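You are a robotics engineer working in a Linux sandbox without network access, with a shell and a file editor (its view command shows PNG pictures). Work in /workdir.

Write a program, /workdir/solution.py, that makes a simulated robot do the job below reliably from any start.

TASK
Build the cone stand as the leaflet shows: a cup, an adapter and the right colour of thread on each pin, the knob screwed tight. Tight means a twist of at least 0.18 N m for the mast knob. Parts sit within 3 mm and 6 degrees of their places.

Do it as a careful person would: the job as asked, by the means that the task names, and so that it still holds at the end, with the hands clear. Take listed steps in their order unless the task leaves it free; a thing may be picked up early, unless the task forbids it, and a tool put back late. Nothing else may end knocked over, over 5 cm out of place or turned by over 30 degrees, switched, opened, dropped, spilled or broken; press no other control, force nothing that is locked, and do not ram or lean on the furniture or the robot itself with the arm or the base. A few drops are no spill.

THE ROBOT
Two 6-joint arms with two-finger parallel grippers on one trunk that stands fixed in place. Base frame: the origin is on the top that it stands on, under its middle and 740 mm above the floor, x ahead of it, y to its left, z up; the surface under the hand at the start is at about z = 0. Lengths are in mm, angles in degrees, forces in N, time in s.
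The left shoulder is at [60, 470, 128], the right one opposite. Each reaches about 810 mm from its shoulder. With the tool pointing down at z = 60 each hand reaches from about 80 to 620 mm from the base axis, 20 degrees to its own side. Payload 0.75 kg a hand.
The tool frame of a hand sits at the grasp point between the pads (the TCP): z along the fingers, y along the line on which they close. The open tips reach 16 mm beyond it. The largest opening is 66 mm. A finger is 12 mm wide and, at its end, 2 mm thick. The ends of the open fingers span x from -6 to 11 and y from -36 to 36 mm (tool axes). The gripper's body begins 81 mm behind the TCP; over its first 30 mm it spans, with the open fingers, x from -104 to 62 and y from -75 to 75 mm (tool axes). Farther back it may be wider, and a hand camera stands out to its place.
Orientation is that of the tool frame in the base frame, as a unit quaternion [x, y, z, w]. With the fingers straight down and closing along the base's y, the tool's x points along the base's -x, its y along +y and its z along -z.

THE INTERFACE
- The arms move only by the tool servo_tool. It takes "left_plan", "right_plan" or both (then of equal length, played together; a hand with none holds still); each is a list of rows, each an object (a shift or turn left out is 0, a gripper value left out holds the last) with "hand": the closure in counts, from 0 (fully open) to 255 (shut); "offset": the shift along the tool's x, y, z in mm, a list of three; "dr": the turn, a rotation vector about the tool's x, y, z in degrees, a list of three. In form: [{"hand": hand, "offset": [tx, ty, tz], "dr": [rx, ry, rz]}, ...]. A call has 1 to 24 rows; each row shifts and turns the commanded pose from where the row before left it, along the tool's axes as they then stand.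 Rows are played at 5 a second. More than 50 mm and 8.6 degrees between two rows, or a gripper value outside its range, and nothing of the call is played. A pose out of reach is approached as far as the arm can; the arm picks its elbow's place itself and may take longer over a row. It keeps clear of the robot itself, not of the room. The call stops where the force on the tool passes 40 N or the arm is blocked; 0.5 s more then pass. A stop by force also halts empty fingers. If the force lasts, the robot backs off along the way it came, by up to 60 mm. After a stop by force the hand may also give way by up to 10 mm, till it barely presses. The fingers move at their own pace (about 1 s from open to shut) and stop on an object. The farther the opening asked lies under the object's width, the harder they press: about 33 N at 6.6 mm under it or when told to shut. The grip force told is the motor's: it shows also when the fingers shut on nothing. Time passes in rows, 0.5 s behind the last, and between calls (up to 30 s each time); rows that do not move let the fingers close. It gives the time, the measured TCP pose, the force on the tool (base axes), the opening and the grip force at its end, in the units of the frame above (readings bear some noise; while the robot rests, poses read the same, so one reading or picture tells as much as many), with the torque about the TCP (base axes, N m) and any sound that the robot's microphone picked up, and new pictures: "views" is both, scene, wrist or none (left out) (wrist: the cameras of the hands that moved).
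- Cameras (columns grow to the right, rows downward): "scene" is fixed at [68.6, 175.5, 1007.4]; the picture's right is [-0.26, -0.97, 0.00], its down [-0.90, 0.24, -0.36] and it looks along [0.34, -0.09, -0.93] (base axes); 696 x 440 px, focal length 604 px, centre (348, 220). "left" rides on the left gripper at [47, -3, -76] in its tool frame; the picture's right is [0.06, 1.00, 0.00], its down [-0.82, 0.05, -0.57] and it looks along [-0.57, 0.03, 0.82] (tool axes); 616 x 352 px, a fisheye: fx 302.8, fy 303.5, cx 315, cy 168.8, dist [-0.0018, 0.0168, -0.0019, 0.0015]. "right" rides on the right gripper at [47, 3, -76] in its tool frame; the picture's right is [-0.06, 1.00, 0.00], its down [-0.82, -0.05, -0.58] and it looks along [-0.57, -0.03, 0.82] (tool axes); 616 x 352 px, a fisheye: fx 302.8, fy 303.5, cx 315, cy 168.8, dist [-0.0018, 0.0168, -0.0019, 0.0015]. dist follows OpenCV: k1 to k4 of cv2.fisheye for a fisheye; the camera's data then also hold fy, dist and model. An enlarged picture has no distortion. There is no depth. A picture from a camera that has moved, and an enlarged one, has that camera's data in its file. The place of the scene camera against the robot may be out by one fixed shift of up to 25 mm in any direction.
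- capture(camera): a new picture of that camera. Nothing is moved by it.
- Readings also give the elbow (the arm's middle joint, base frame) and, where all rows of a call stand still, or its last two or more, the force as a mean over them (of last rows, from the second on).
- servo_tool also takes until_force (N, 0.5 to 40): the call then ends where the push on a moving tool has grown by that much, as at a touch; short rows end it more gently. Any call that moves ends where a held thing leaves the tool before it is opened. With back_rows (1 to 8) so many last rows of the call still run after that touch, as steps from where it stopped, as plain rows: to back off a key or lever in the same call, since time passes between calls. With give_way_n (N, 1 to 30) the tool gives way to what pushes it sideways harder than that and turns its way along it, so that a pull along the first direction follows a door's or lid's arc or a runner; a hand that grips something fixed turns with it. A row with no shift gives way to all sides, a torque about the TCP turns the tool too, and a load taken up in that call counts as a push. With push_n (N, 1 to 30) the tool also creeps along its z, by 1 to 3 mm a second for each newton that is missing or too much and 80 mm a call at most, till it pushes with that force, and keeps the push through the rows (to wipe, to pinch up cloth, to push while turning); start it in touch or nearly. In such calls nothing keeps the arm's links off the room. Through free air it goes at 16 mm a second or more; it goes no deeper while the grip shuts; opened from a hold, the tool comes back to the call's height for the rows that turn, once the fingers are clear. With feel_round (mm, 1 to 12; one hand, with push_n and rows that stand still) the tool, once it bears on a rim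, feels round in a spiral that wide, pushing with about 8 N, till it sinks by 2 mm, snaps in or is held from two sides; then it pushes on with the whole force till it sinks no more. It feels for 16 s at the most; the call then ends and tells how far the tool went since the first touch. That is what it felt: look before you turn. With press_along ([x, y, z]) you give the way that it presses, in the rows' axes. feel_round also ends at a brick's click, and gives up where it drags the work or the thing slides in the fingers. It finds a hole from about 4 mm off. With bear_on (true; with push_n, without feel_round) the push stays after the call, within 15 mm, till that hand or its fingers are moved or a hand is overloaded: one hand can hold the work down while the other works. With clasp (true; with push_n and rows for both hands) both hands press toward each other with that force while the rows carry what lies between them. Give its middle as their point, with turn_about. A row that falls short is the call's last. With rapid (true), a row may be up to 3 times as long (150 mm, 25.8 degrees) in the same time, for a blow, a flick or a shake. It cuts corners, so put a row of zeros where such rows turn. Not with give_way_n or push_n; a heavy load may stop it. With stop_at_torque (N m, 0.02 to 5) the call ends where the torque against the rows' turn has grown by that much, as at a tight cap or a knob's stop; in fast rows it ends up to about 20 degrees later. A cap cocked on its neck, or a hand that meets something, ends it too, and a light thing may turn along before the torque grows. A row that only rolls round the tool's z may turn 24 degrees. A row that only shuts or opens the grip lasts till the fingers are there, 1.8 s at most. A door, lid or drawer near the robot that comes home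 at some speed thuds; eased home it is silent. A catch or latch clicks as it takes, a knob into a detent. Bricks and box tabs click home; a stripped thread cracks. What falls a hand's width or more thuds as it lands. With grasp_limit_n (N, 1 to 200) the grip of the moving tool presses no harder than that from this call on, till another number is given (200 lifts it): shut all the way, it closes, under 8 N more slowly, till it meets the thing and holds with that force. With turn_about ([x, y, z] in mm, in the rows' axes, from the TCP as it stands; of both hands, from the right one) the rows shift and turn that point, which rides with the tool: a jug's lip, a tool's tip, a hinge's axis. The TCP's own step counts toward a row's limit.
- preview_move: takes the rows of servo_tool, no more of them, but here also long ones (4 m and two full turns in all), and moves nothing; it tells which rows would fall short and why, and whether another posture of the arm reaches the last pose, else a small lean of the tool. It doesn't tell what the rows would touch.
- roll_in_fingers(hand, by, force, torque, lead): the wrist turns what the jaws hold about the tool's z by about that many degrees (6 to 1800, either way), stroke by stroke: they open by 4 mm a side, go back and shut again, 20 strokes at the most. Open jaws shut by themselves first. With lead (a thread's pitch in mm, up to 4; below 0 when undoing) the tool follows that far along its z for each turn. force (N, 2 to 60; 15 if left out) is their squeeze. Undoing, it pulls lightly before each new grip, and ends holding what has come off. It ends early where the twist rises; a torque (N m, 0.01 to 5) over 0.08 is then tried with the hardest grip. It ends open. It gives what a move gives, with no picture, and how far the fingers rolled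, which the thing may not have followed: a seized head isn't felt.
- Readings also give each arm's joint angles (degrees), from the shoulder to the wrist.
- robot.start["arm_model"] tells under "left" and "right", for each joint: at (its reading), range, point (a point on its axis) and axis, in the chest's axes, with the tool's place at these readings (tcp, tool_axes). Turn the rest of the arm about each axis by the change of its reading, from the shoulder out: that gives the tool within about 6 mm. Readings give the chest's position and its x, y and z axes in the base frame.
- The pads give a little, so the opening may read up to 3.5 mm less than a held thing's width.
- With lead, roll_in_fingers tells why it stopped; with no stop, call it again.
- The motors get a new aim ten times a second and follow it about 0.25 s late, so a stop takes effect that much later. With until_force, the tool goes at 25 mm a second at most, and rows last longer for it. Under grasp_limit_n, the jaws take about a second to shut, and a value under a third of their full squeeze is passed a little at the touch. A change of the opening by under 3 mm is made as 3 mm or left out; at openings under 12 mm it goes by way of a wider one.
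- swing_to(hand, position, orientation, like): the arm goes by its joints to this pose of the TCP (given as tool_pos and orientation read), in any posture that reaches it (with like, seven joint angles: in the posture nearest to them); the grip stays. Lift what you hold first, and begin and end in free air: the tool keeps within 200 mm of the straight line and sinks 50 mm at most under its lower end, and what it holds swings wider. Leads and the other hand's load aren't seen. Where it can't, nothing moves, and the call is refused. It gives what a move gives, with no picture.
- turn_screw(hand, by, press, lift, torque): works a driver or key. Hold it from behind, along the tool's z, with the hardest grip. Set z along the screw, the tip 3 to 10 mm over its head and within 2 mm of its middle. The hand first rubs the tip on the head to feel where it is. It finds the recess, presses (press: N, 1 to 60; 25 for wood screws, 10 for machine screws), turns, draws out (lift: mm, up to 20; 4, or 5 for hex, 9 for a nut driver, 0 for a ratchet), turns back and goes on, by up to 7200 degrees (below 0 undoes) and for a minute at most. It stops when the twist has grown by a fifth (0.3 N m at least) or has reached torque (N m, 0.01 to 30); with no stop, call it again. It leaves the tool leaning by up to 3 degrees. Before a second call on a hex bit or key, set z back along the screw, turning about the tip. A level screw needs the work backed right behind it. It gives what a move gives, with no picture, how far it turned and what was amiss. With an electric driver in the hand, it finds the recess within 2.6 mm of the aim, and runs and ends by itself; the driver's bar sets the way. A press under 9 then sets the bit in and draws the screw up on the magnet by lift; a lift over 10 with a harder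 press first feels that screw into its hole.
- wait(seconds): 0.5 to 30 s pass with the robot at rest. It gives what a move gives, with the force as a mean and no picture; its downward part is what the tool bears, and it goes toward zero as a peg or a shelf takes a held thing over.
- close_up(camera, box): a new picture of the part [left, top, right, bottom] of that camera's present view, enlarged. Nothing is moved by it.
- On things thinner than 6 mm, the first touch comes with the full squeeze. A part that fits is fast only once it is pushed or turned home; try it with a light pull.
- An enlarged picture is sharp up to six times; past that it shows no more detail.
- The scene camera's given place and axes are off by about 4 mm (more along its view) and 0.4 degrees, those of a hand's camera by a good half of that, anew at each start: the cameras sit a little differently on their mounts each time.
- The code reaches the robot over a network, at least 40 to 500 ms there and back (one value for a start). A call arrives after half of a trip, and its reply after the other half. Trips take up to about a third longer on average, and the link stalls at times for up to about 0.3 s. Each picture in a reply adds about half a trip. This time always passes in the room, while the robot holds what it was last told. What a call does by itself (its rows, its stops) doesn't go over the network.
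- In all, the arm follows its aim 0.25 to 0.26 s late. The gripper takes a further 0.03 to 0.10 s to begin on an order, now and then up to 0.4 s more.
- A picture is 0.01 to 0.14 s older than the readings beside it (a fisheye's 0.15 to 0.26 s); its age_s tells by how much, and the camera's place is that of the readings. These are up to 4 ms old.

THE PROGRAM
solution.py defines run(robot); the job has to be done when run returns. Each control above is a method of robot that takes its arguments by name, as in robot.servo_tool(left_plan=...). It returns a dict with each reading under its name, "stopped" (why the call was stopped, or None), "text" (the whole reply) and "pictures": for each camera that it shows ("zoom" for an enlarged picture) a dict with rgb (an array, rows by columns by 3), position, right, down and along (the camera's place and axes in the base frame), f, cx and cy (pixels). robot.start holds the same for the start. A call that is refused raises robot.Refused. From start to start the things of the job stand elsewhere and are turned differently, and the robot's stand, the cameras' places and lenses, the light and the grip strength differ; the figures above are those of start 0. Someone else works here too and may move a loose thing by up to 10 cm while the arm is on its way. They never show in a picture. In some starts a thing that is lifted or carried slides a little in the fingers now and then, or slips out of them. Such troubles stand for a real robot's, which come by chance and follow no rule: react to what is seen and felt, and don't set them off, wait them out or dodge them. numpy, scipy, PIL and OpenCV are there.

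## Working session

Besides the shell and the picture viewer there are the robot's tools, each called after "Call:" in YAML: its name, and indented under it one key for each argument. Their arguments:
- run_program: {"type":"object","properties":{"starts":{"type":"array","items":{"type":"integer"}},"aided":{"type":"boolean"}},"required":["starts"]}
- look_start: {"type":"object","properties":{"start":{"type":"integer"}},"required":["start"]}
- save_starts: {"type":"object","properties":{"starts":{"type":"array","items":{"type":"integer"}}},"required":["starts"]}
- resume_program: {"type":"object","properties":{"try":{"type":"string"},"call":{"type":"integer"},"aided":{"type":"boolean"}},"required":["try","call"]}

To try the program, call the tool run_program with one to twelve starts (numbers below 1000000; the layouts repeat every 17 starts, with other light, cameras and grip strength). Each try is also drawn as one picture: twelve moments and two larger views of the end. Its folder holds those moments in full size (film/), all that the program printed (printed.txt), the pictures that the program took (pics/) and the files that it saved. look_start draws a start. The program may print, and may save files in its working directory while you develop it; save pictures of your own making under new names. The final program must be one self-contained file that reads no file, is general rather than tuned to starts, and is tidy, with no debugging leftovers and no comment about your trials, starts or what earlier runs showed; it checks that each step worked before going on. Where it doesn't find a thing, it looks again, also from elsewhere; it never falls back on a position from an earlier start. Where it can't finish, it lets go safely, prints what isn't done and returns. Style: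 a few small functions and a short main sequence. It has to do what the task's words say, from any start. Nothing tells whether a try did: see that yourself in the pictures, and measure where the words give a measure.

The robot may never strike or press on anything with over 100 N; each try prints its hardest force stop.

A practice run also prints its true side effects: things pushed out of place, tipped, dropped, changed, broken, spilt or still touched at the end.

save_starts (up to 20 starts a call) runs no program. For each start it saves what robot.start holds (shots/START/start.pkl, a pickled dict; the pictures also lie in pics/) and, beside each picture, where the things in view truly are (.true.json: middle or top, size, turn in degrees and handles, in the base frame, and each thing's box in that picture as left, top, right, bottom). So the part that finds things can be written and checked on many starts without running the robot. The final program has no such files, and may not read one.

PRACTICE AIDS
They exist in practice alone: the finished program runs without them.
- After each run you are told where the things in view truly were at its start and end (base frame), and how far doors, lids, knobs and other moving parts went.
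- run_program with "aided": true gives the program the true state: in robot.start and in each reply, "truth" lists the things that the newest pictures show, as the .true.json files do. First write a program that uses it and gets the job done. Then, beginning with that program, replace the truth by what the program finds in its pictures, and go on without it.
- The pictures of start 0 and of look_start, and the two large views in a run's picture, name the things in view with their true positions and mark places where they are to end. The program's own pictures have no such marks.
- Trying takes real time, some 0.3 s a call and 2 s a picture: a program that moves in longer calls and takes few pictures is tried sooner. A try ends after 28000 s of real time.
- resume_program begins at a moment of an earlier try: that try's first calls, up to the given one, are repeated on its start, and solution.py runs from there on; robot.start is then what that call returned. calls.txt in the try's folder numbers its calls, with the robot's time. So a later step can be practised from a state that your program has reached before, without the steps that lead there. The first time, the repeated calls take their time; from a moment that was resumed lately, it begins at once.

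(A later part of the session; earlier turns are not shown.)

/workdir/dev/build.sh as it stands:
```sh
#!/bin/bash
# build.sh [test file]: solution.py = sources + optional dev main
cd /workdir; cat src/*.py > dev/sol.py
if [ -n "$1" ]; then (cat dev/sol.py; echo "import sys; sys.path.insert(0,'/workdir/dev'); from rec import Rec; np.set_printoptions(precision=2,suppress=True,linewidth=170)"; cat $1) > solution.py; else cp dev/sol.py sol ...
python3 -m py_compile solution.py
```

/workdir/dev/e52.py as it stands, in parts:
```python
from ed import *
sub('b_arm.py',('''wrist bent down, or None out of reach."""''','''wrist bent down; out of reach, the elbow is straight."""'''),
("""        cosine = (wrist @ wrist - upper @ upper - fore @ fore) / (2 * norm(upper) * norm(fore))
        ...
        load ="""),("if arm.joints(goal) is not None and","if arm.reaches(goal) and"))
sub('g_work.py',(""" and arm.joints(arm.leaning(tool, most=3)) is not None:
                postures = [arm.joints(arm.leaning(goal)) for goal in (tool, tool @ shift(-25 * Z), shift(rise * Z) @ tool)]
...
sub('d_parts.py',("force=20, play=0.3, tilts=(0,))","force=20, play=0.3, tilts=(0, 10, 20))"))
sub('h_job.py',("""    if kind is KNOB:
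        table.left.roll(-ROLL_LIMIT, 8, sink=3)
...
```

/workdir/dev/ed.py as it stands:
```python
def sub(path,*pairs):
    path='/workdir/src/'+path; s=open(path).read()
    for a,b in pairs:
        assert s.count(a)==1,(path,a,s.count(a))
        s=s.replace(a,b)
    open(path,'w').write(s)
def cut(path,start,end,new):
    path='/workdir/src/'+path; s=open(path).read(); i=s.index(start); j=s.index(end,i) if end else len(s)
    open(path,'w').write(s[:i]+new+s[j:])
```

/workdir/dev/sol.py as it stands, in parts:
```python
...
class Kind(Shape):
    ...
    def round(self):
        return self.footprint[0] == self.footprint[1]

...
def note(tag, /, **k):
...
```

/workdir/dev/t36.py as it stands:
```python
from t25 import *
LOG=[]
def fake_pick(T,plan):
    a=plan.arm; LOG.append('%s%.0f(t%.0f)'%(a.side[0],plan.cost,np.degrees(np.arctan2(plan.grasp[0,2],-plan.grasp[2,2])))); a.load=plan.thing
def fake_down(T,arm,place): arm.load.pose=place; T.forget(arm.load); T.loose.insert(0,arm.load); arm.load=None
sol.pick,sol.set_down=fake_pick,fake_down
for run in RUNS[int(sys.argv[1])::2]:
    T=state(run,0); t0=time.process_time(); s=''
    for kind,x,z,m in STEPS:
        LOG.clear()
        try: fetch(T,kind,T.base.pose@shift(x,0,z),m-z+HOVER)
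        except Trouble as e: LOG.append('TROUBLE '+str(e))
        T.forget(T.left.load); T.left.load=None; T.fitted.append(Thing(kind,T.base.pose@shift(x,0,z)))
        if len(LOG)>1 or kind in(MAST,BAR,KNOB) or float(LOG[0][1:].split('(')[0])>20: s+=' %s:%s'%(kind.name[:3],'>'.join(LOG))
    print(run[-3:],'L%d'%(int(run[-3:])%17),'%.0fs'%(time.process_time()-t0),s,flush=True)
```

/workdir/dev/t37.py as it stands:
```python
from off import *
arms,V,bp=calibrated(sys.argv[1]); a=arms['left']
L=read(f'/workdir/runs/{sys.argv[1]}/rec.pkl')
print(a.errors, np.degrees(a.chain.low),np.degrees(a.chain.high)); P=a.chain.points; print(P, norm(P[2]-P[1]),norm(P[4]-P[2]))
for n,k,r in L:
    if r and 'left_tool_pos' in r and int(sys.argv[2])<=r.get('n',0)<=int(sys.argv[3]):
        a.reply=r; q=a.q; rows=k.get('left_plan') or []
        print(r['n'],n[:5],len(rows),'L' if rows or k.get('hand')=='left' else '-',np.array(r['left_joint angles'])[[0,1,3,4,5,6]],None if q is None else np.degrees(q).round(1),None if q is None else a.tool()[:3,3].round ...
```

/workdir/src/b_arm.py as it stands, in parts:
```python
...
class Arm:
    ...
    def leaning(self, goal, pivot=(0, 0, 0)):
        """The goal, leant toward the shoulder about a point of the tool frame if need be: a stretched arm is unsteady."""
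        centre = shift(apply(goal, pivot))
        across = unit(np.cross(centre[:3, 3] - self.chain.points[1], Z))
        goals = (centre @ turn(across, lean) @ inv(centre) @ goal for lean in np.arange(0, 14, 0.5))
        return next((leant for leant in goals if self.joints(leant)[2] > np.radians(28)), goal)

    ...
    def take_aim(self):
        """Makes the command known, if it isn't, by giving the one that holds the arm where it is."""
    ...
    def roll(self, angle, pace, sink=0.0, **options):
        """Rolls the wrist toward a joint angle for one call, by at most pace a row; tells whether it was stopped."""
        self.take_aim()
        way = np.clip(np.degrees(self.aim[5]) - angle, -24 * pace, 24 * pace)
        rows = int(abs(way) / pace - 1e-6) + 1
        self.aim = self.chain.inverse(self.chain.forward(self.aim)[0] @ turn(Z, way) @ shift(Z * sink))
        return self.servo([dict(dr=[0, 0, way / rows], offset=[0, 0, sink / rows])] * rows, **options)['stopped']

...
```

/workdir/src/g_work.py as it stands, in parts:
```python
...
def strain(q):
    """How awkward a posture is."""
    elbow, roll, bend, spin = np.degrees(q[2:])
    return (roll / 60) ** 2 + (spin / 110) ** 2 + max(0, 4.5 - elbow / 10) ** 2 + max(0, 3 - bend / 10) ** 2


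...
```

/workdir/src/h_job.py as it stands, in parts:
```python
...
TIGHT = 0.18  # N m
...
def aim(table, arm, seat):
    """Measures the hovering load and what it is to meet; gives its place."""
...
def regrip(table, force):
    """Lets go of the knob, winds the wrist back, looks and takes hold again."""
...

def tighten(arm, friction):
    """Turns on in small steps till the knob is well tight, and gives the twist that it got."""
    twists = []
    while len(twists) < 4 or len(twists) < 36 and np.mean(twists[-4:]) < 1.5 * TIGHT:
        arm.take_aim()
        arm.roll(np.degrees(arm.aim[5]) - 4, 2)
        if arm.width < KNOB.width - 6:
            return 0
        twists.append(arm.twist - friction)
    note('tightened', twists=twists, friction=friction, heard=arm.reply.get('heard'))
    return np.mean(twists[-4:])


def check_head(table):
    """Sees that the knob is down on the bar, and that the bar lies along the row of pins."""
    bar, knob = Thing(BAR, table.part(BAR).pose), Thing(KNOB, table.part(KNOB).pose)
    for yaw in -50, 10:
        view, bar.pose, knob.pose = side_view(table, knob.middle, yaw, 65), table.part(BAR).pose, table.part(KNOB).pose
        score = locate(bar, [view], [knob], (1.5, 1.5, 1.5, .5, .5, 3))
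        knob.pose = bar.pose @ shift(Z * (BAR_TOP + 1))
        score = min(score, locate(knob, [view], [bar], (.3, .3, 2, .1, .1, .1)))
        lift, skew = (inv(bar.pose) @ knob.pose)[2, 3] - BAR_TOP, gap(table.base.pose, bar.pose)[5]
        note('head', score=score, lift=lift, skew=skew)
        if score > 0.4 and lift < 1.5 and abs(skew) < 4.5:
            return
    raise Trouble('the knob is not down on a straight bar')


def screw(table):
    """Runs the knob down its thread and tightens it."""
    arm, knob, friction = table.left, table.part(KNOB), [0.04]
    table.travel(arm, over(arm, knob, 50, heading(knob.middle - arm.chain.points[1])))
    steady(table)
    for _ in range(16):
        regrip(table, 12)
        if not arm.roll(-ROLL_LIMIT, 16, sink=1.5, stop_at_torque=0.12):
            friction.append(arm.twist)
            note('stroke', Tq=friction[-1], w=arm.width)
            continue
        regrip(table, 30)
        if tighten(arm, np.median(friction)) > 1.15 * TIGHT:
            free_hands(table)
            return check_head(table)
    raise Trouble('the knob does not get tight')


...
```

View /workdir/runs/030_start117/film.png

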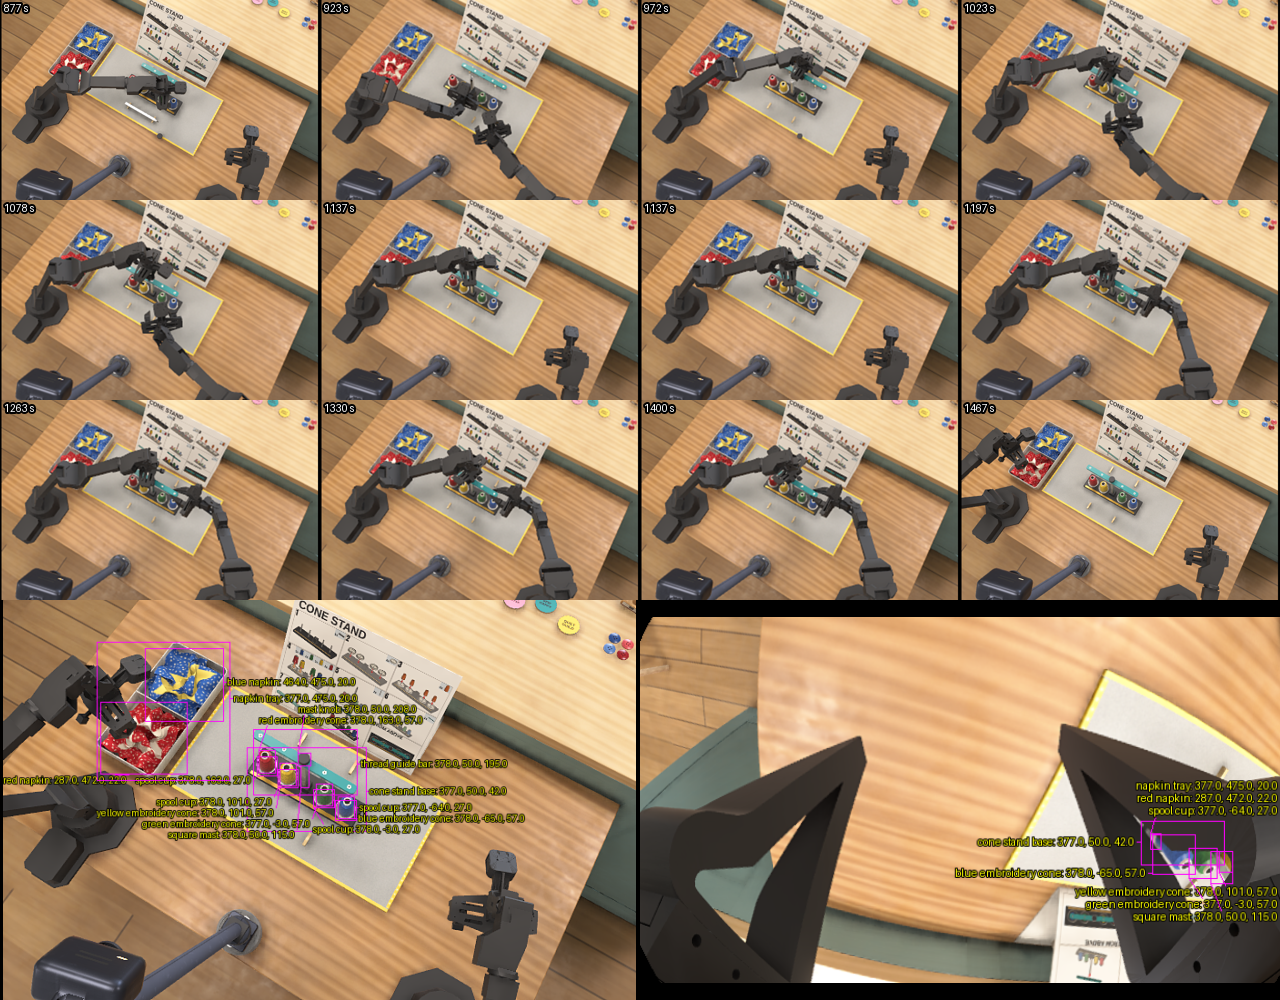

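```bash
cd /workdir/dev; sed -i "s/np.array(r\['left_contact_force'\]),/np.array(r['left_contact_force']),r['left_grip_width'],'%.2f'%a.twist,/" t37.py; python3 t37.py 030_start117 660 770 | grep " L " | awk '{$8="";$9="";print}' | cut -c1-170 | sed 's/\[[^]]*\] \[[^]]*\] \[/[/2' | head -100
```

```text
660 servo 21 L [ 53.5 39.9   107.4 -112.2] [ 53.5 39.8 31.4 -1.7 107.4 -112.2] [374.8 44.6 218.1] 2.2 [-3. 4.2 0.8] 24.4 -0.11 stopped in row 19 (left hand):
661 servo 2 L [ 53.5 39.9   107.7 -112. ] [ 53.5 39.9 31.3 -1.7 107.7 -112. ] [374.3 45.3 218.2] 2.0 [-1.3 1.1 -0.3] 54.2 0.02
662 swing 0 L [ 53.5 39.8   107.6 -112. ] [ 53.5 40. 31.2 -1.7 107.8 -112. ] [374.2 45.4 217.6] 1.8 [ 0.6 -2.5 0.6] 54.2 -0.02
663 servo 7 L [ 53.4 38.8   107.7 -112. ] [ 53.5 39. 30.3 -1.9 107.8 -112. ] [374.7 46. 230.9] 3.6 [ 3.4 -4.8 2.3] 54.2 0.01
664 servo 12 L [ 53.4 38.8   107.6 161.3] [ 53.4 38.9 30.7 -1.6 107.7 161.3] [374.3 46.3 230.1] 3.5 [ 2.5 -2.2 1.6] 54.2 -0.00
666 servo 6 L [ 53.4 40.4   109. 161.5] [ 53.4 40.5 29.2 -1.6 108.9 161.5] [374.7 45.6 223. ] 2.1 [-0.3 -1.9 1.5] 54.2 0.01
667 servo 4 L [ 53.4 40.5   108.7 161.5] [ 53.4 40.5 29.6 -1.5 108.7 161.5] [374.6 45.2 220.6] 1.9 [-2.7 2.3 -2. ] 54.2 0.01
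668 servo 4 L [ 53.4 40.4   108.6 161.3] [ 53.4 40.5 28.9 -1.6 108.7 161.4] [375.9 44.4 224.3] 2.7 [ 2. -2.5 1.8] 54.2 0.03
669 servo 4 L [ 53.4 40.5   109.2 161.3] [ 53.4 40.7 28.8 -1.6 109.4 161.3] [374.9 46.2 222.8] 1.9 [-2.5 3.6 -1.2] 54.2 -0.01
670 servo 4 L [ 53.4 40.4   108.5 161.3] [ 53.4 40.5 29.3 -1.5 108.6 161.3] [375.2 44.5 222.4] 2.4 [ 2.9 -3.3 1.9] 54.2 -0.02
671 servo 4 L [ 53.4 40.5   109.3 161.3] [ 53.4 40.4 29.3 -1.7 109.2 161.4] [374.9 47.1 223.1] 1.9 [-2.8 3.2 -1.7] 54.2 -0.01
672 servo 4 L [ 53.4 40.5   108.8 161.2] [ 53.4 40.6 29.1 -1.6 108.9 161.2] [375.1 45.3 222.4] 2.2 [-3. 3.8 -1.5] 54.2 0.03
673 servo 4 L [ 53.3 40.5   108.4 161.3] [ 53.3 40.4 29.7 -1.6 108.3 161.3] [376.3 45.2 221.3] 2.4 [-0.4 1.2 -1.2] 54.2 -0.03
674 servo 3 L [ 53.3 40.4   108.5 161.3] [ 53.3 40.6 29.2 -1.5 108.7 161.3] [376. 45.2 222. ] 2.3 [ 1.4 -2.5 0.9] 25.0 0.02
675 servo 2 L [ 53.3 40.2   108. 158.1] [ 53.4 40.4 29.6 -1.7 108.1 158.2] [376.4 44.3 221.7] 2.6 [ 3.3 -3.8 5.4] 25.0 0.15
676 servo 2 L [ 53.3 40.2   108. 154. ] [ 53.3 40.4 29.5 -1.6 108.2 154. ] [376.3 44.3 221.6] 2.6 [ 3.2 -4.6 4.3] 25.0 0.16
677 servo 2 L [ 53.3 40.2   108. 150.1] [ 53.3 40.4 29.7 -1.5 108.1 150.2] [376.3 44.3 221.6] 2.6 [ 4.2 -4.1 5.3] 25.0 0.19
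678 servo 2 L [ 53.3 40.1   107.8 146.2] [ 53.3 40.2 30. -1.4 107.9 146.2] [376.2 44.4 221.7] 2.7 [ 3.7 -5. 4.4] 25.0 0.21
679 servo 2 L [ 53.3 40.8   109. 142.1] [ 53.3 40.8 28.8 -1.5 108.9 142.1] [376.2 45.1 221.9] 2.2 [ 0.3 -0.5 -0.1] 25.0 0.16
680 servo 2 L [ 53.3 40.8   109. 138.3] [ 53.3 40.9 28.6 -1.5 109.1 138.3] [376. 45. 221.9] 2.2 [-1.1 0.8 -0.1] 25.0 0.19
681 servo 2 L [ 53.3 40.5   108.6 134.1] [ 53.3 40.7 29. -1.5 108.7 134.1] [376.2 44.9 221.8] 2.3 [-0.1 -0.3 -0.3] 25.0 0.21
682 servo 2 L [ 53.3 40.6   108.7 130.3] [ 53.3 40.7 29.1 -1.6 108.8 130.4] [376. 45.1 221.8] 2.3 [-0.5 -0.1 -0.2] 25.0 0.24
683 servo 2 L [ 53.3 40.6   108.8 126.1] [ 53.3 40.7 29.1 -1.5 108.9 126.1] [375.8 45.3 221.9] 2.2 [-0.5 0.3 -0.4] 25.0 0.24
684 servo 2 L [ 53.3 40.5   108.7 122.4] [ 53.3 40.6 29.2 -1.5 108.7 122.4] [375.9 45.3 221.8] 2.2 [-0.1 -1. -0.5] 25.0 0.25
685 servo 2 L [ 53.3 40.8   108.9 118.3] [ 53.3 40.9 28.5 -1.7 109.1 118.2] [376.5 45.2 221.9] 2.2 [ 2.6 -3.7 6.1] 25.0 0.17
686 servo 2 L [ 53.2 40.6   108.8 114.1] [ 53.2 40.7 29. -1.5 108.8 114. ] [376.5 45.5 221.8] 2.2 [ 2.2 -1.9 1.7] 24.8 0.24
687 servo 2 L [ 53.2 40.8   109.1 110. ] [ 53.2 41.2 28. -1.6 109.5 110. ] [376.9 45.7 222.3] 2.1 [ 1.8 -1.8 4. ] 24.8 0.20
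688 servo 2 L [ 53.2 40.7   109. 106.3] [ 53.2 40.6 29. -1.7 108.9 106.4] [377.1 46.2 222.3] 2.3 [-1.2 -0.2 0.1] 24.8 0.23
689 servo 2 L [ 53.2 40.7   108.9 102.4] [ 53.2 40.8 28.7 -1.5 109. 102.4] [377.1 45.7 222.3] 2.3 [-1. 1.3 1.4] 24.6 0.27
690 servo 2 L [ 53.2 40.7   108.9 98.2] [ 53.2 41. 28.3 -1.6 109.3 98.1] [377.2 46. 222.3] 2.2 [-0.2 0. -0.4] 24.6 0.25
691 servo 2 L [ 53.2 40.3   108.5 94.2] [ 53.2 40.3 29.6 -1.6 108.4 94.2] [377. 45.9 222.2] 2.5 [ 2.1 -4.3 6.2] 24.6 0.28
692 servo 2 L [ 53.2 40.3   108.4 90.3] [ 53.2 40.5 29.3 -1.6 108.6 90.3] [377.1 45.9 222.3] 2.4 [ 0.5 -0.5 0.5] 24.6 0.31
693 servo 2 L [ 53.2 40.3   108.5 86.4] [ 53.2 40.4 29.4 -1.5 108.5 86.4] [377. 45.8 222.3] 2.5 [-1.4 1.3 -0.1] 24.6 0.28
694 servo 2 L [ 53.2 40.4   108.5 82.1] [ 53.2 40.5 29.2 -1.5 108.7 82.1] [377.1 45.9 222.4] 2.4 [-1. 1.4 -0.5] 24.6 0.32
695 servo 2 L [ 53.2 40.3   108.4 78.3] [ 53.2 40.4 29.5 -1.7 108.5 78.3] [377.2 46.1 222.3] 2.5 [ 2.1 -3.4 2.3] 24.6 0.28
696 servo 2 L [ 53.2 40.5   108.7 74.3] [ 53.2 40.7 28.9 -1.5 108.9 74.2] [376.9 45.8 222.3] 2.3 [ 1.2 0.1 -0.3] 24.6 0.29
697 servo 2 L [ 53.2 40.5   108.6 70.4] [ 53.2 40.7 28.9 -1.6 108.9 70.5] [376.9 45.8 222.3] 2.3 [ 1.8 -3. 2. ] 24.6 0.29
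698 servo 2 L [ 53.3 40.4   108.6 66.2] [ 53.2 40.5 29.4 -1.5 108.6 66.3] [376.5 45.7 222.1] 2.4 [ 1.8 -3.6 2.7] 24.6 0.28
699 servo 2 L [ 53.3 40.8   109.2 62.4] [ 53.3 41. 28.4 -1.4 109.4 62.5] [375.8 45.4 222.4] 2.1 [-3.2 3.3 0.4] 24.8 0.30
700 servo 2 L [ 53.4 40.7   109.2 58.4] [ 53.4 40.9 28.6 -1.6 109.3 58.4] [375.6 45.3 222.7] 2.2 [-1.1 0. 0.1] 24.8 0.28
701 servo 2 L [ 53.4 40.6   109.1 54.5] [ 53.4 40.6 29. -1.5 109.1 54.6] [374.9 45.4 222.7] 2.1 [-1. 0.3 -1.2] 24.8 0.30
702 servo 2 L [ 53.4 40.5   108.9 50.4] [ 53.4 40.4 29.4 -1.5 108.8 50.5] [374.6 45.2 222.8] 2.3 [ 1.1 -2.8 5.2] 24.6 0.23
703 servo 2 L [ 53.5 40.8   109.6 46. ] [ 53.5 40.9 28.4 -1.5 109.7 46. ] [374. 45.5 223.3] 1.9 [-3.3 2.7 -0.6] 24.4 0.10
704 servo 2 L [ 53.5 40.8   109.6 42. ] [ 53.5 40.8 28.5 -1.6 109.7 42. ] [373.9 45.7 223.3] 1.9 [-0.9 1.2 -0.3] 23.8 0.15
705 servo 2 L [ 53.5 40.8   109.6 38.1] [ 53.4 40.9 28.4 -1.5 109.8 38.1] [373.9 45.7 223.3] 1.9 [-2. 1.2 -0.3] 23.8 0.23
706 servo 2 L [ 53.5 40.7   109.4 34.1] [ 53.6 40.8 28.6 -1.6 109.6 34.1] [373.5 45.2 222.9] 1.9 [ 1. -1.6 4.7] 23.2 0.14
707 servo 2 L [ 53.6 40.5   109.2 30.5] [ 53.6 40.6 29. -1.6 109.2 30.5] [373.4 45. 222.8] 2.0 [ 0.9 -3. 5.4] 23.0 0.40
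708 servo 2 L [ 53.6 40.5   109.3 26.3] [ 53.5 40.6 29.1 -1.4 109.3 26.2] [373.1 45.2 222.6] 1.9 [-2.8 0.9 0.1] 22.0 0.21
709 servo 2 L [ 53.6 40.6   109.6 22.1] [ 53.6 40.7 28.8 -1.5 109.8 22. ] [372.5 46. 222.7] 1.6 [-5. 6.1 0.4] 20.6 0.11
710 servo 2 L [ 53.6 40.8   109.9 17.7] [ 53.6 40.9 28.3 -1.5 110.1 17.6] [372.6 46. 222.8] 1.5 [-5. 5. 0.7] 19.6 0.04
711 servo 2 L [ 53.6 40.8   110.3 17.7] [ 53.5 40.9 28.2 -1.4 110.4 17.6] [371.9 46.6 223.4] 1.3 [-1.4 4. -1.9] 54.4 -0.01
712 servo 6 L [ 53.6 39.9   109.2 17.7] [ 53.6 40.1 28.1 -1.8 109.5 17.7] [373.2 45.1 231.6] 3.2 [-0.8 1.1 -1.7] 54.4 -0.02
713 servo 7 L [ 53.6 39.7   108.7 161.6] [ 53.6 39.9 29.1 -1.6 108.8 161.6] [373.4 45. 228.9] 3.0 [-1.1 0.8 -2.1] 54.4 0.00
715 servo 6 L [ 53.6 39.9   109.1 161.9] [ 53.5 40. 29.6 -1.5 109.2 162. ] [372.1 46.8 225.2] 1.9 [-0.7 1.5 -0.2] 54.4 -0.01
716 servo 6 L [ 53.6 40.5   109.2 161.8] [ 53.6 40.6 28.9 -1.6 109.5 161.8] [372.9 45.7 223.1] 1.8 [ 1.5 -1.9 1.7] 54.4 0.02
717 servo 4 L [ 53.6 40.4   109.4 161.8] [ 53.5 40.6 29.2 -1.4 109.6 161.8] [372.2 46.4 221.6] 1.3 [-0.1 -0.2 -0.4] 54.4 0.03
718 servo 4 L [ 53.5 40.5   109.5 161.7] [ 53.5 40.4 29.2 -1.4 109.4 161.7] [372.5 46.3 223.4] 1.7 [-0.3 0. -0.3] 54.4 0.02
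719 servo 4 L [ 53.5 40.4   108.9 161.7] [ 53.5 40.4 29.9 -1.7 108.9 161.7] [373.6 46. 220.4] 1.6 [ 0.6 -1.8 0.1] 54.4 0.02
720 servo 4 L [ 53.5 40.4   109.1 161.7] [ 53.5 40.6 29.5 -1.6 109.3 161.7] [373.3 46.5 220.6] 1.4 [-0.2 1.1 -0.3] 54.4 0.03
721 servo 4 L [ 53.5 40.4   108.9 161.7] [ 53.5 40.6 29.5 -1.5 109.1 161.7] [373.1 45.7 220.6] 1.6 [-0.3 -0.3 -0.6] 54.4 0.03
722 servo 4 L [ 53.5 40.3   108.9 161.7] [ 53.5 40.4 29.6 -1.5 108.9 161.7] [373.4 45.6 221.6] 1.8 [ 1.7 -3.6 1. ] 54.4 0.00
723 servo 3 L [ 53.5 40.2   108.9 161.7] [ 53.5 40.2 29.9 -1.6 108.8 161.7] [373.8 46. 221.8] 1.9 [ 2.5 -4.3 0. ] 25.4 -0.01
724 servo 21 L [ 53.3 40.3   109.4 142. ] [ 53.3 40.2 29.6 -1.7 109.3 142.1] [374.4 48.1 223.1] 1.6 [-2.2 2.4 -0.1] 24.8 -0.22 stopped in row 3 (left hand):
725 servo 2 L [ 53.3 40.4   109.8 142.7] [ 53.3 40.7 28.4 -1.7 110.1 142.7] [374.3 48.3 224.6] 1.5 [-2.1 4.4 -3.3] 53.6 -0.02
726 swing 0 L [ 53.3 40.5   110.9 142.7] [ 53.3 40.6 27.6 -1.7 111. 142.8] [372.9 49.9 229.5] 1.5 [-1.3 2.4 -1.9] 53.6 -0.06
727 servo 6 L [ 53.3 40.   109.4 142.8] [ 53.3 40. 28.1 -1.5 109.4 142.8] [374.6 46.4 232.9] 3.3 [ 4.2 -4.5 2.2] 53.6 -0.00
728 servo 1 L [ 53.3 40.   109.6 161.3] [ 53.4 40. 28.1 -1.6 109.5 161.3] [374.5 46.7 233.4] 3.2 [ 3.1 -3.1 2.1] 53.6 0.02
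730 servo 6 L [ 53.3 40.4   108.6 161.5] [ 53.3 40.5 29.2 -1.5 108.6 161.6] [375.7 44.8 223.4] 2.5 [ 2.2 -3.2 1.9] 53.6 -0.02
731 servo 4 L [ 53.3 40.2   107.8 161.5] [ 53.4 40.2 30.2 -1.7 107.8 161.4] [376.5 44.6 220. ] 2.5 [ 0.2 -2.6 1.4] 53.6 -0.00
732 servo 3 L [ 53.3 40.1   107.8 161.5] [ 53.3 40.4 30. -1.5 108. 161.5] [376.2 44.5 220.1] 2.4 [ 2.7 -3.8 0.9] 25.0 -0.01
733 servo 2 L [ 53.3 40.3   108.6 158. ] [ 53.3 40.4 29.2 -1.6 108.7 158. ] [375.8 45.4 223.9] 2.5 [-1.9 2.5 -4. ] 25.0 0.23
734 servo 2 L [ 53.3 40.4   108.7 154. ] [ 53.3 40.3 29.3 -1.6 108.5 153.9] [376. 45.3 223.7] 2.6 [ 2.9 -2. 5. ] 25.0 0.12
735 servo 2 L [ 53.3 40.4   108.6 150.4] [ 53.3 40.5 29. -1.6 108.7 150.3] [376.5 45.2 223.7] 2.6 [ 1.2 -2.5 1.9] 25.0 0.26
736 servo 2 L [ 53.3 40.4   108.5 146.4] [ 53.3 40.4 29.3 -1.5 108.5 146.3] [376.6 45.3 223.6] 2.7 [ 1.5 -2.8 2.6] 25.2 0.27
737 servo 2 L [ 53.3 40.4   108.5 142.2] [ 53.3 40.4 29.3 -1.7 108.4 142.2] [376.7 45.3 223.6] 2.7 [ 2.1 -3.3 0.9] 25.2 0.26
738 servo 2 L [ 53.3 40.4   108.5 138.4] [ 53.2 40.5 29.1 -1.5 108.6 138.4] [376.6 45.2 223.6] 2.6 [ 1.8 -0.3 0.4] 25.2 0.28
739 servo 2 L [ 53.3 40.4   108.5 134.2] [ 53.3 40.5 29.1 -1.6 108.5 134.3] [376.8 45.2 223.6] 2.7 [ 2. -1.8 1.9] 25.2 0.30
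740 servo 2 L [ 53.3 40.   108. 130. ] [ 53.2 40. 30. -1.5 108. 130. ] [376.6 45.2 223.5] 2.8 [ 1.6 -2.2 0.8] 25.2 0.21
741 servo 2 L [ 53.3 40.1   108.2 126.1] [ 53.2 40.1 29.8 -1.5 108.2 126. ] [376.4 45.7 223.4] 2.7 [-1.3 2.6 -1.4] 24.8 0.18
742 servo 2 L [ 53.3 40.1   108.4 121.9] [ 53.3 40.1 29.8 -1.6 108.4 121.9] [375.9 46.1 223.5] 2.5 [ 0.4 1.6 -0.1] 24.6 0.16
743 servo 2 L [ 53.2 40.1   108.4 118. ] [ 53.2 40.1 29.7 -1.6 108.4 118. ] [376.8 46.4 223.5] 2.6 [-2.4 3.1 -4.3] 24.4 0.19
744 servo 2 L [ 53.1 40.   108.2 114.2] [ 53.1 40.1 29.9 -1.5 108.2 114.2] [377.3 46.7 223.3] 2.6 [ 3.2 -3. 6.5] 24.4 0.27
745 servo 2 L [ 53.1 40.1   108.3 110.4] [ 53.1 40.5 29.1 -1.5 108.8 110.4] [377.3 46.6 223.4] 2.4 [-1.9 3.2 -4.1] 24.4 0.20
746 servo 2 L [ 53.1 40.1   108.4 106.3] [ 53.1 40.3 29.4 -1.6 108.6 106.2] [377.3 46.6 223.5] 2.5 [-1.7 2.6 -4. ] 24.4 0.24
747 servo 2 L [ 53.1 40.2   108.5 102.1] [ 53.1 40.2 29.6 -1.5 108.5 102. ] [377.3 46.6 223.5] 2.6 [-0.4 2. -4. ] 24.4 0.29
748 servo 2 L [ 53.2 40.2   108.4 98.3] [ 53.2 40.4 29.2 -1.6 108.7 98.3] [377.3 46.5 223.7] 2.5 [ 2.9 -3.8 2.5] 24.4 0.25
749 servo 2 L [ 53.2 40.2   108.4 94.2] [ 53.2 40.5 29. -1.6 108.8 94.2] [377.2 46.4 223.7] 2.5 [ 1.6 -2.2 1.6] 24.4 0.34
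750 servo 2 L [ 53.2 40.2   108.3 90.2] [ 53.1 40.3 29.4 -1.5 108.5 90.1] [377.4 46.3 223.7] 2.6 [ 2.6 -3.6 2.3] 24.4 0.29
751 servo 2 L [ 53.1 40.3   108.5 86.4] [ 53.2 40.3 29.3 -1.6 108.5 86.4] [377.2 46.2 223.7] 2.6 [-3.5 3.3 -5.2] 24.4 0.33
752 servo 2 L [ 53.1 40.3   108.6 82.3] [ 53.2 40.5 29.1 -1.6 108.7 82.3] [377.3 46.2 223.7] 2.6 [-1.3 2.3 -4.2] 24.4 0.29
753 servo 2 L [ 53.2 40.2   108.4 78.4] [ 53.2 40.3 29.4 -1.6 108.5 78.3] [377.5 46.2 223.6] 2.7 [ 2.5 -3.9 2. ] 24.4 0.28
754 servo 2 L [ 53.2 40.2   108.4 74.3] [ 53.2 40.4 29.2 -1.6 108.6 74.3] [377.4 46.1 223.6] 2.6 [ 2.4 -2.6 1. ] 24.4 0.36
755 servo 2 L [ 53.1 40.2   108.2 70.4] [ 53.2 40.4 29.3 -1.6 108.5 70.4] [377.8 46. 223.5] 2.7 [ 1.9 -4.7 4.3] 24.4 0.31
756 servo 2 L [ 53.1 40.2   108.2 66.4] [ 53.1 40.4 29.2 -1.5 108.5 66.4] [377.8 45.7 223.2] 2.7 [ 2.3 -1.8 1.2] 24.4 0.33
757 servo 2 L [ 53.1 40.   107.9 62.3] [ 53.1 40.1 29.9 -1.6 108. 62.3] [377.9 45.7 223. ] 2.9 [ 3.2 -5.1 3.9] 24.4 0.26
758 servo 2 L [ 53.1 39.8   107.6 58.4] [ 53.1 39.9 30.2 -1.5 107.8 58.3] [377.8 45.7 223. ] 2.9 [ 3. -5.3 4.8] 24.4 0.28
759 servo 2 L [ 53.1 40.2   108.3 54.4] [ 53.1 40.3 29.5 -1.5 108.3 54.4] [377.6 45.7 223. ] 2.7 [ 1.3 -2.6 0.1] 24.4 0.24
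760 servo 2 L [ 53.2 40.2   108.2 50.6] [ 53.1 40.4 29.3 -1.6 108.4 50.6] [378. 45.6 223. ] 2.8 [ 2.3 -2.6 2. ] 24.4 0.36
761 servo 2 L [ 53.1 40.3   108.2 46.4] [ 53.2 40.4 29.3 -1.6 108.4 46.4] [377.7 45.5 223. ] 2.7 [ 0.1 -0.3 -2.9] 24.4 0.28
762 servo 2 L [ 53.2 40.2   108.3 42.6] [ 53.2 40.4 29.3 -1.6 108.4 42.6] [377.6 45.6 223. ] 2.7 [ 0.3 -0.9 -0.8] 24.4 0.29
```

```bash
cd /workdir/dev; for d in ../runs/028_* ../runs/025_*; do echo -n "${d: -3}: "; grep -h "shut .*width=1[01]\|shut .*width=2[1]\.[1-9]\|shut .*width=2[45]\." $d/log.txt | sed 's/.*width=//; s/force=//' | awk '{printf "%s/%s ", $1,$2}' | cut -c1-100; grep -h -A2 tightened $d/log.txt | tr -d '\n' | sed 's/friction=\([0-9.]*\)[^t]*/f\1/g' | grep -o "twists=\[[^]]*\]" | python3 -c "
import sys,numpy as np
for l in sys.stdin:
    t=np.array(l.strip()[8:-1].split(),float); m=np.convolve(t,np.ones(6)/6,'valid'); print('      n',len(t),'peak6 %.2f'%m.max(),np.round(m[::5],2))"; done
```

```text
114: 10.90/32.10 21.20/32.00 24.80/17.30 25.00/18.00 
      n 23 peak6 0.27 [0.16 0.18 0.2  0.25]
115: 21.20/14.90 11.30/25.00 21.40/24.60 24.60/17.30 24.60/18.00 
116: 21.20/13.80 21.10/13.60 21.20/12.80 11.30/22.10 21.40/22.10 25.00/21.20 25.00/22.60 24.80/21.90 
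      n 36 peak6 0.21 [ 0.15  0.19  0.2   0.06 -0.02 -0.01 -0.01]
      n 36 peak6 0.21 [0.18 0.2  0.21 0.19 0.12 0.01 0.02]
      n 11 peak6 0.25 [0.14 0.25]
117: 21.20/13.20 21.20/14.00 11.20/24.90 21.40/24.90 24.80/19.70 25.00/18.90 24.40/19.30 24.00/19.60 24.6
118: 21.20/12.30 11.10/33.30 21.20/33.70 24.80/18.20 
      n 33 peak6 0.24 [0.09 0.12 0.15 0.18 0.2  0.21]
119: 21.10/16.50 11.00/32.90 11.00/32.80 21.40/33.00 25.00/17.60 25.00/17.10 
      n 16 peak6 0.27 [0.16 0.22 0.27]
120: 21.10/15.40 11.10/31.90 11.10/31.60 11.10/31.80 11.10/32.10 21.30/32.10 25.10/17.80 25.10/17.70 
      n 26 peak6 0.27 [0.11 0.13 0.16 0.21 0.27]
121: 21.20/15.60 21.20/15.90 11.20/33.10 11.20/33.00 21.20/33.10 24.80/18.20 24.40/17.90 
      n 24 peak6 0.26 [0.09 0.15 0.18 0.22]
122: 21.10/16.80 21.10/16.30 11.00/33.20 21.20/32.60 25.20/18.10 
      n 14 peak6 0.25 [0.05 0.19]
124: 21.10/15.30 11.10/25.90 11.20/26.20 11.20/25.90 11.20/25.80 11.10/26.00 11.10/26.00 11.10/25.50 21.4
      n 24 peak6 0.25 [0.16 0.18 0.15 0.22]
126: 21.10/16.00 21.10/15.50 11.00/33.00 11.20/32.90 21.20/32.90 25.00/19.10 
      n 21 peak6 0.27 [0.15 0.14 0.23 0.27]
129: 21.10/15.40 11.10/32.40 11.10/33.30 21.20/32.90 24.60/17.50 
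      n 29 peak6 0.26 [0.12 0.18 0.18 0.21 0.23]
102: 21.10/16.00 21.10/16.00 
103: 21.20/11.90 21.20/12.70 21.20/12.20 
104: 105: 21.10/12.80 11.20/27.60 
106: 21.20/15.00 21.20/15.30 11.20/26.00 11.20/25.90 11.20/26.40 11.20/26.00 11.20/26.00 11.20/25.80 11.2
107: 108: 21.20/15.70 11.20/33.20 11.20/33.30 11.20/32.70 21.20/32.60 25.20/18.90 
109: 21.10/12.80 21.10/12.30 21.50/12.80 11.10/32.80 11.10/32.90 11.10/32.50 11.10/32.90 11.10/33.20 11.1
110: 21.10/15.10 21.10/15.40 21.10/14.40 11.10/31.00 11.10/31.20 11.10/31.50 11.10/30.70 11.10/31.10 11.1
111: 11.20/32.70 11.20/33.40 21.40/33.00 21.40/32.80 25.10/18.10 
112: 21.10/16.40 21.10/12.70 
113: 21.10/14.40 
```

```bash
cd /workdir/dev; cat > e53.py <<'EOF'
from ed import *
sub('b_arm.py',("np.radians(28)","np.radians(32)"))
sub('g_work.py',("max(0, 4.5 - elbow / 10) ** 2","2 * max(0, 4.5 - elbow / 10) ** 2"))
cut('h_job.py','def tighten','def check_head','''def tighten(arm, friction):
    """Turns on in small steps till the knob is well tight or works out of the fingers; gives the twist that it got."""
    twists, most, width = [], 0, arm.width
    while most < 1.5 * TIGHT and len(twists) < 36 and arm.width > width - 2:
        arm.take_aim()
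        arm.roll(np.degrees(arm.aim[5]) - 4, 2)
        twists.append(arm.twist - friction)
        most = max(most, sum(twists[-6:]) / 6)
    note('tightened', most=most, twists=twists, friction=friction, heard=arm.reply.get('heard'))
    return most


''')
sub('h_job.py',("regrip(table, 30)","regrip(table, 200)"))
EOF
python3 e53.py; ./build.sh;  (OMP_NUM_THREADS=1 python3 t36.py 0 > /tmp/a.txt 2>&1 & OMP_NUM_THREADS=1 python3 t36.py 1 > /tmp/b.txt 2>&1; wait); sort /tmp/a.txt /tmp/b.txt
```

```text
102 L0 9s  red:r8(t-45)>l0(t0) mas:l12(t60) bar:l5(t0) kno:l8(t10)
103 L1 11s  red:r15(t125)>l13(t-55)>l0(t0) mas:l11(t60) bar:l6(t0) kno:l8(t10)
104 L2 11s  red:r24(t140)>r20(t-55)>l0(t0) mas:l11(t60) bar:l5(t0) kno:l6(t10)
105 L3 8s  red:r0(t0)>l0(t0) mas:l11(t60) bar:l5(t0) kno:l3(t0)
106 L4 9s  red:r9(t-45)>l0(t0) mas:l10(t60) bar:l7(t0) kno:l8(t10)
108 L6 9s  red:r1(t10)>l0(t0) mas:l11(t60) bar:l7(t0) kno:l4(t0)
109 L7 12s  red:r12(t110)>l20(t-55)>l0(t0) mas:l12(t60) bar:l6(t0) kno:l4(t0)
110 L8 8s  red:r0(t0)>l0(t0) mas:l12(t60) bar:l5(t0) kno:l5(t0)
111 L9 9s  red:r0(t0)>l0(t0) gre:r8(t-45)>l0(t0) mas:l12(t60) bar:l5(t0) kno:l6(t0)
112 L10 12s  red:r43(t140)>r37(t-55)>l0(t0) mas:l12(t60) bar:l13(t0) kno:l5(t0)
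113 L11 9s  red:r0(t0)>l0(t0) gre:r1(t0)>l0(t0) mas:l10(t60) bar:l7(t0) kno:l4(t0)
114 L12 9s  red:r0(t0)>l0(t0) yel:l26(t30) gre:r0(t0)>l0(t0) mas:l10(t60) bar:l5(t0) kno:l13(t20)
115 L13 9s  red:r1(t10)>l0(t0) gre:r0(t0)>l0(t0) mas:l11(t60) bar:l6(t0) kno:l6(t10)
116 L14 24s  red:r0(t0)>l0(t0) gre:r0(t0)>l0(t0) mas:l11(t60) bar:l5(t0) kno:r11(t-90)>l17(t55)>l3(t0)
117 L15 12s  cup:l41(t18) red:r0(t0)>l0(t0) yel:r0(t0)>l0(t0) gre:r0(t0)>l1(t10) blu:l26(t30) mas:l11(t60) bar:l11(t10) kno:l8(t20)
118 L16 9s  cup:l35(t0) red:r0(t0)>l0(t0) mas:l11(t60) bar:l5(t0) kno:l4(t0)
119 L0 9s  red:r8(t-45)>l0(t0) mas:l11(t60) bar:l5(t0) kno:l8(t10)
120 L1 10s  red:r15(t125)>l13(t-55)>l0(t0) mas:l11(t60) bar:l5(t0) kno:l10(t20)
121 L2 10s  red:r24(t140)>r20(t-55)>l0(t0) mas:l10(t60) bar:l6(t0) kno:l7(t10)
122 L3 8s  red:r0(t0)>l0(t0) mas:l11(t60) bar:l5(t0) kno:l3(t0)
124 L5 12s  red:r17(t110)>l20(t-55)>l0(t0) gre:r0(t0)>l0(t0) mas:l10(t60) bar:l6(t0) kno:l5(t0)
126 L7 13s  red:r12(t110)>l20(t-55)>l0(t0) mas:l11(t60) bar:l5(t0) kno:l3(t0)
129 L10 13s  red:r44(t140)>r37(t-55)>l0(t0) mas:l13(t60) bar:l13(t0) kno:l4(t0)
```

```bash
cd /workdir/dev; ./build.sh; rm -rf src_031; cp -r ../src src_031; df -h /workdir | tail -1
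```

```text
/dev/vda        252G  7.7G   74G  10% /
```

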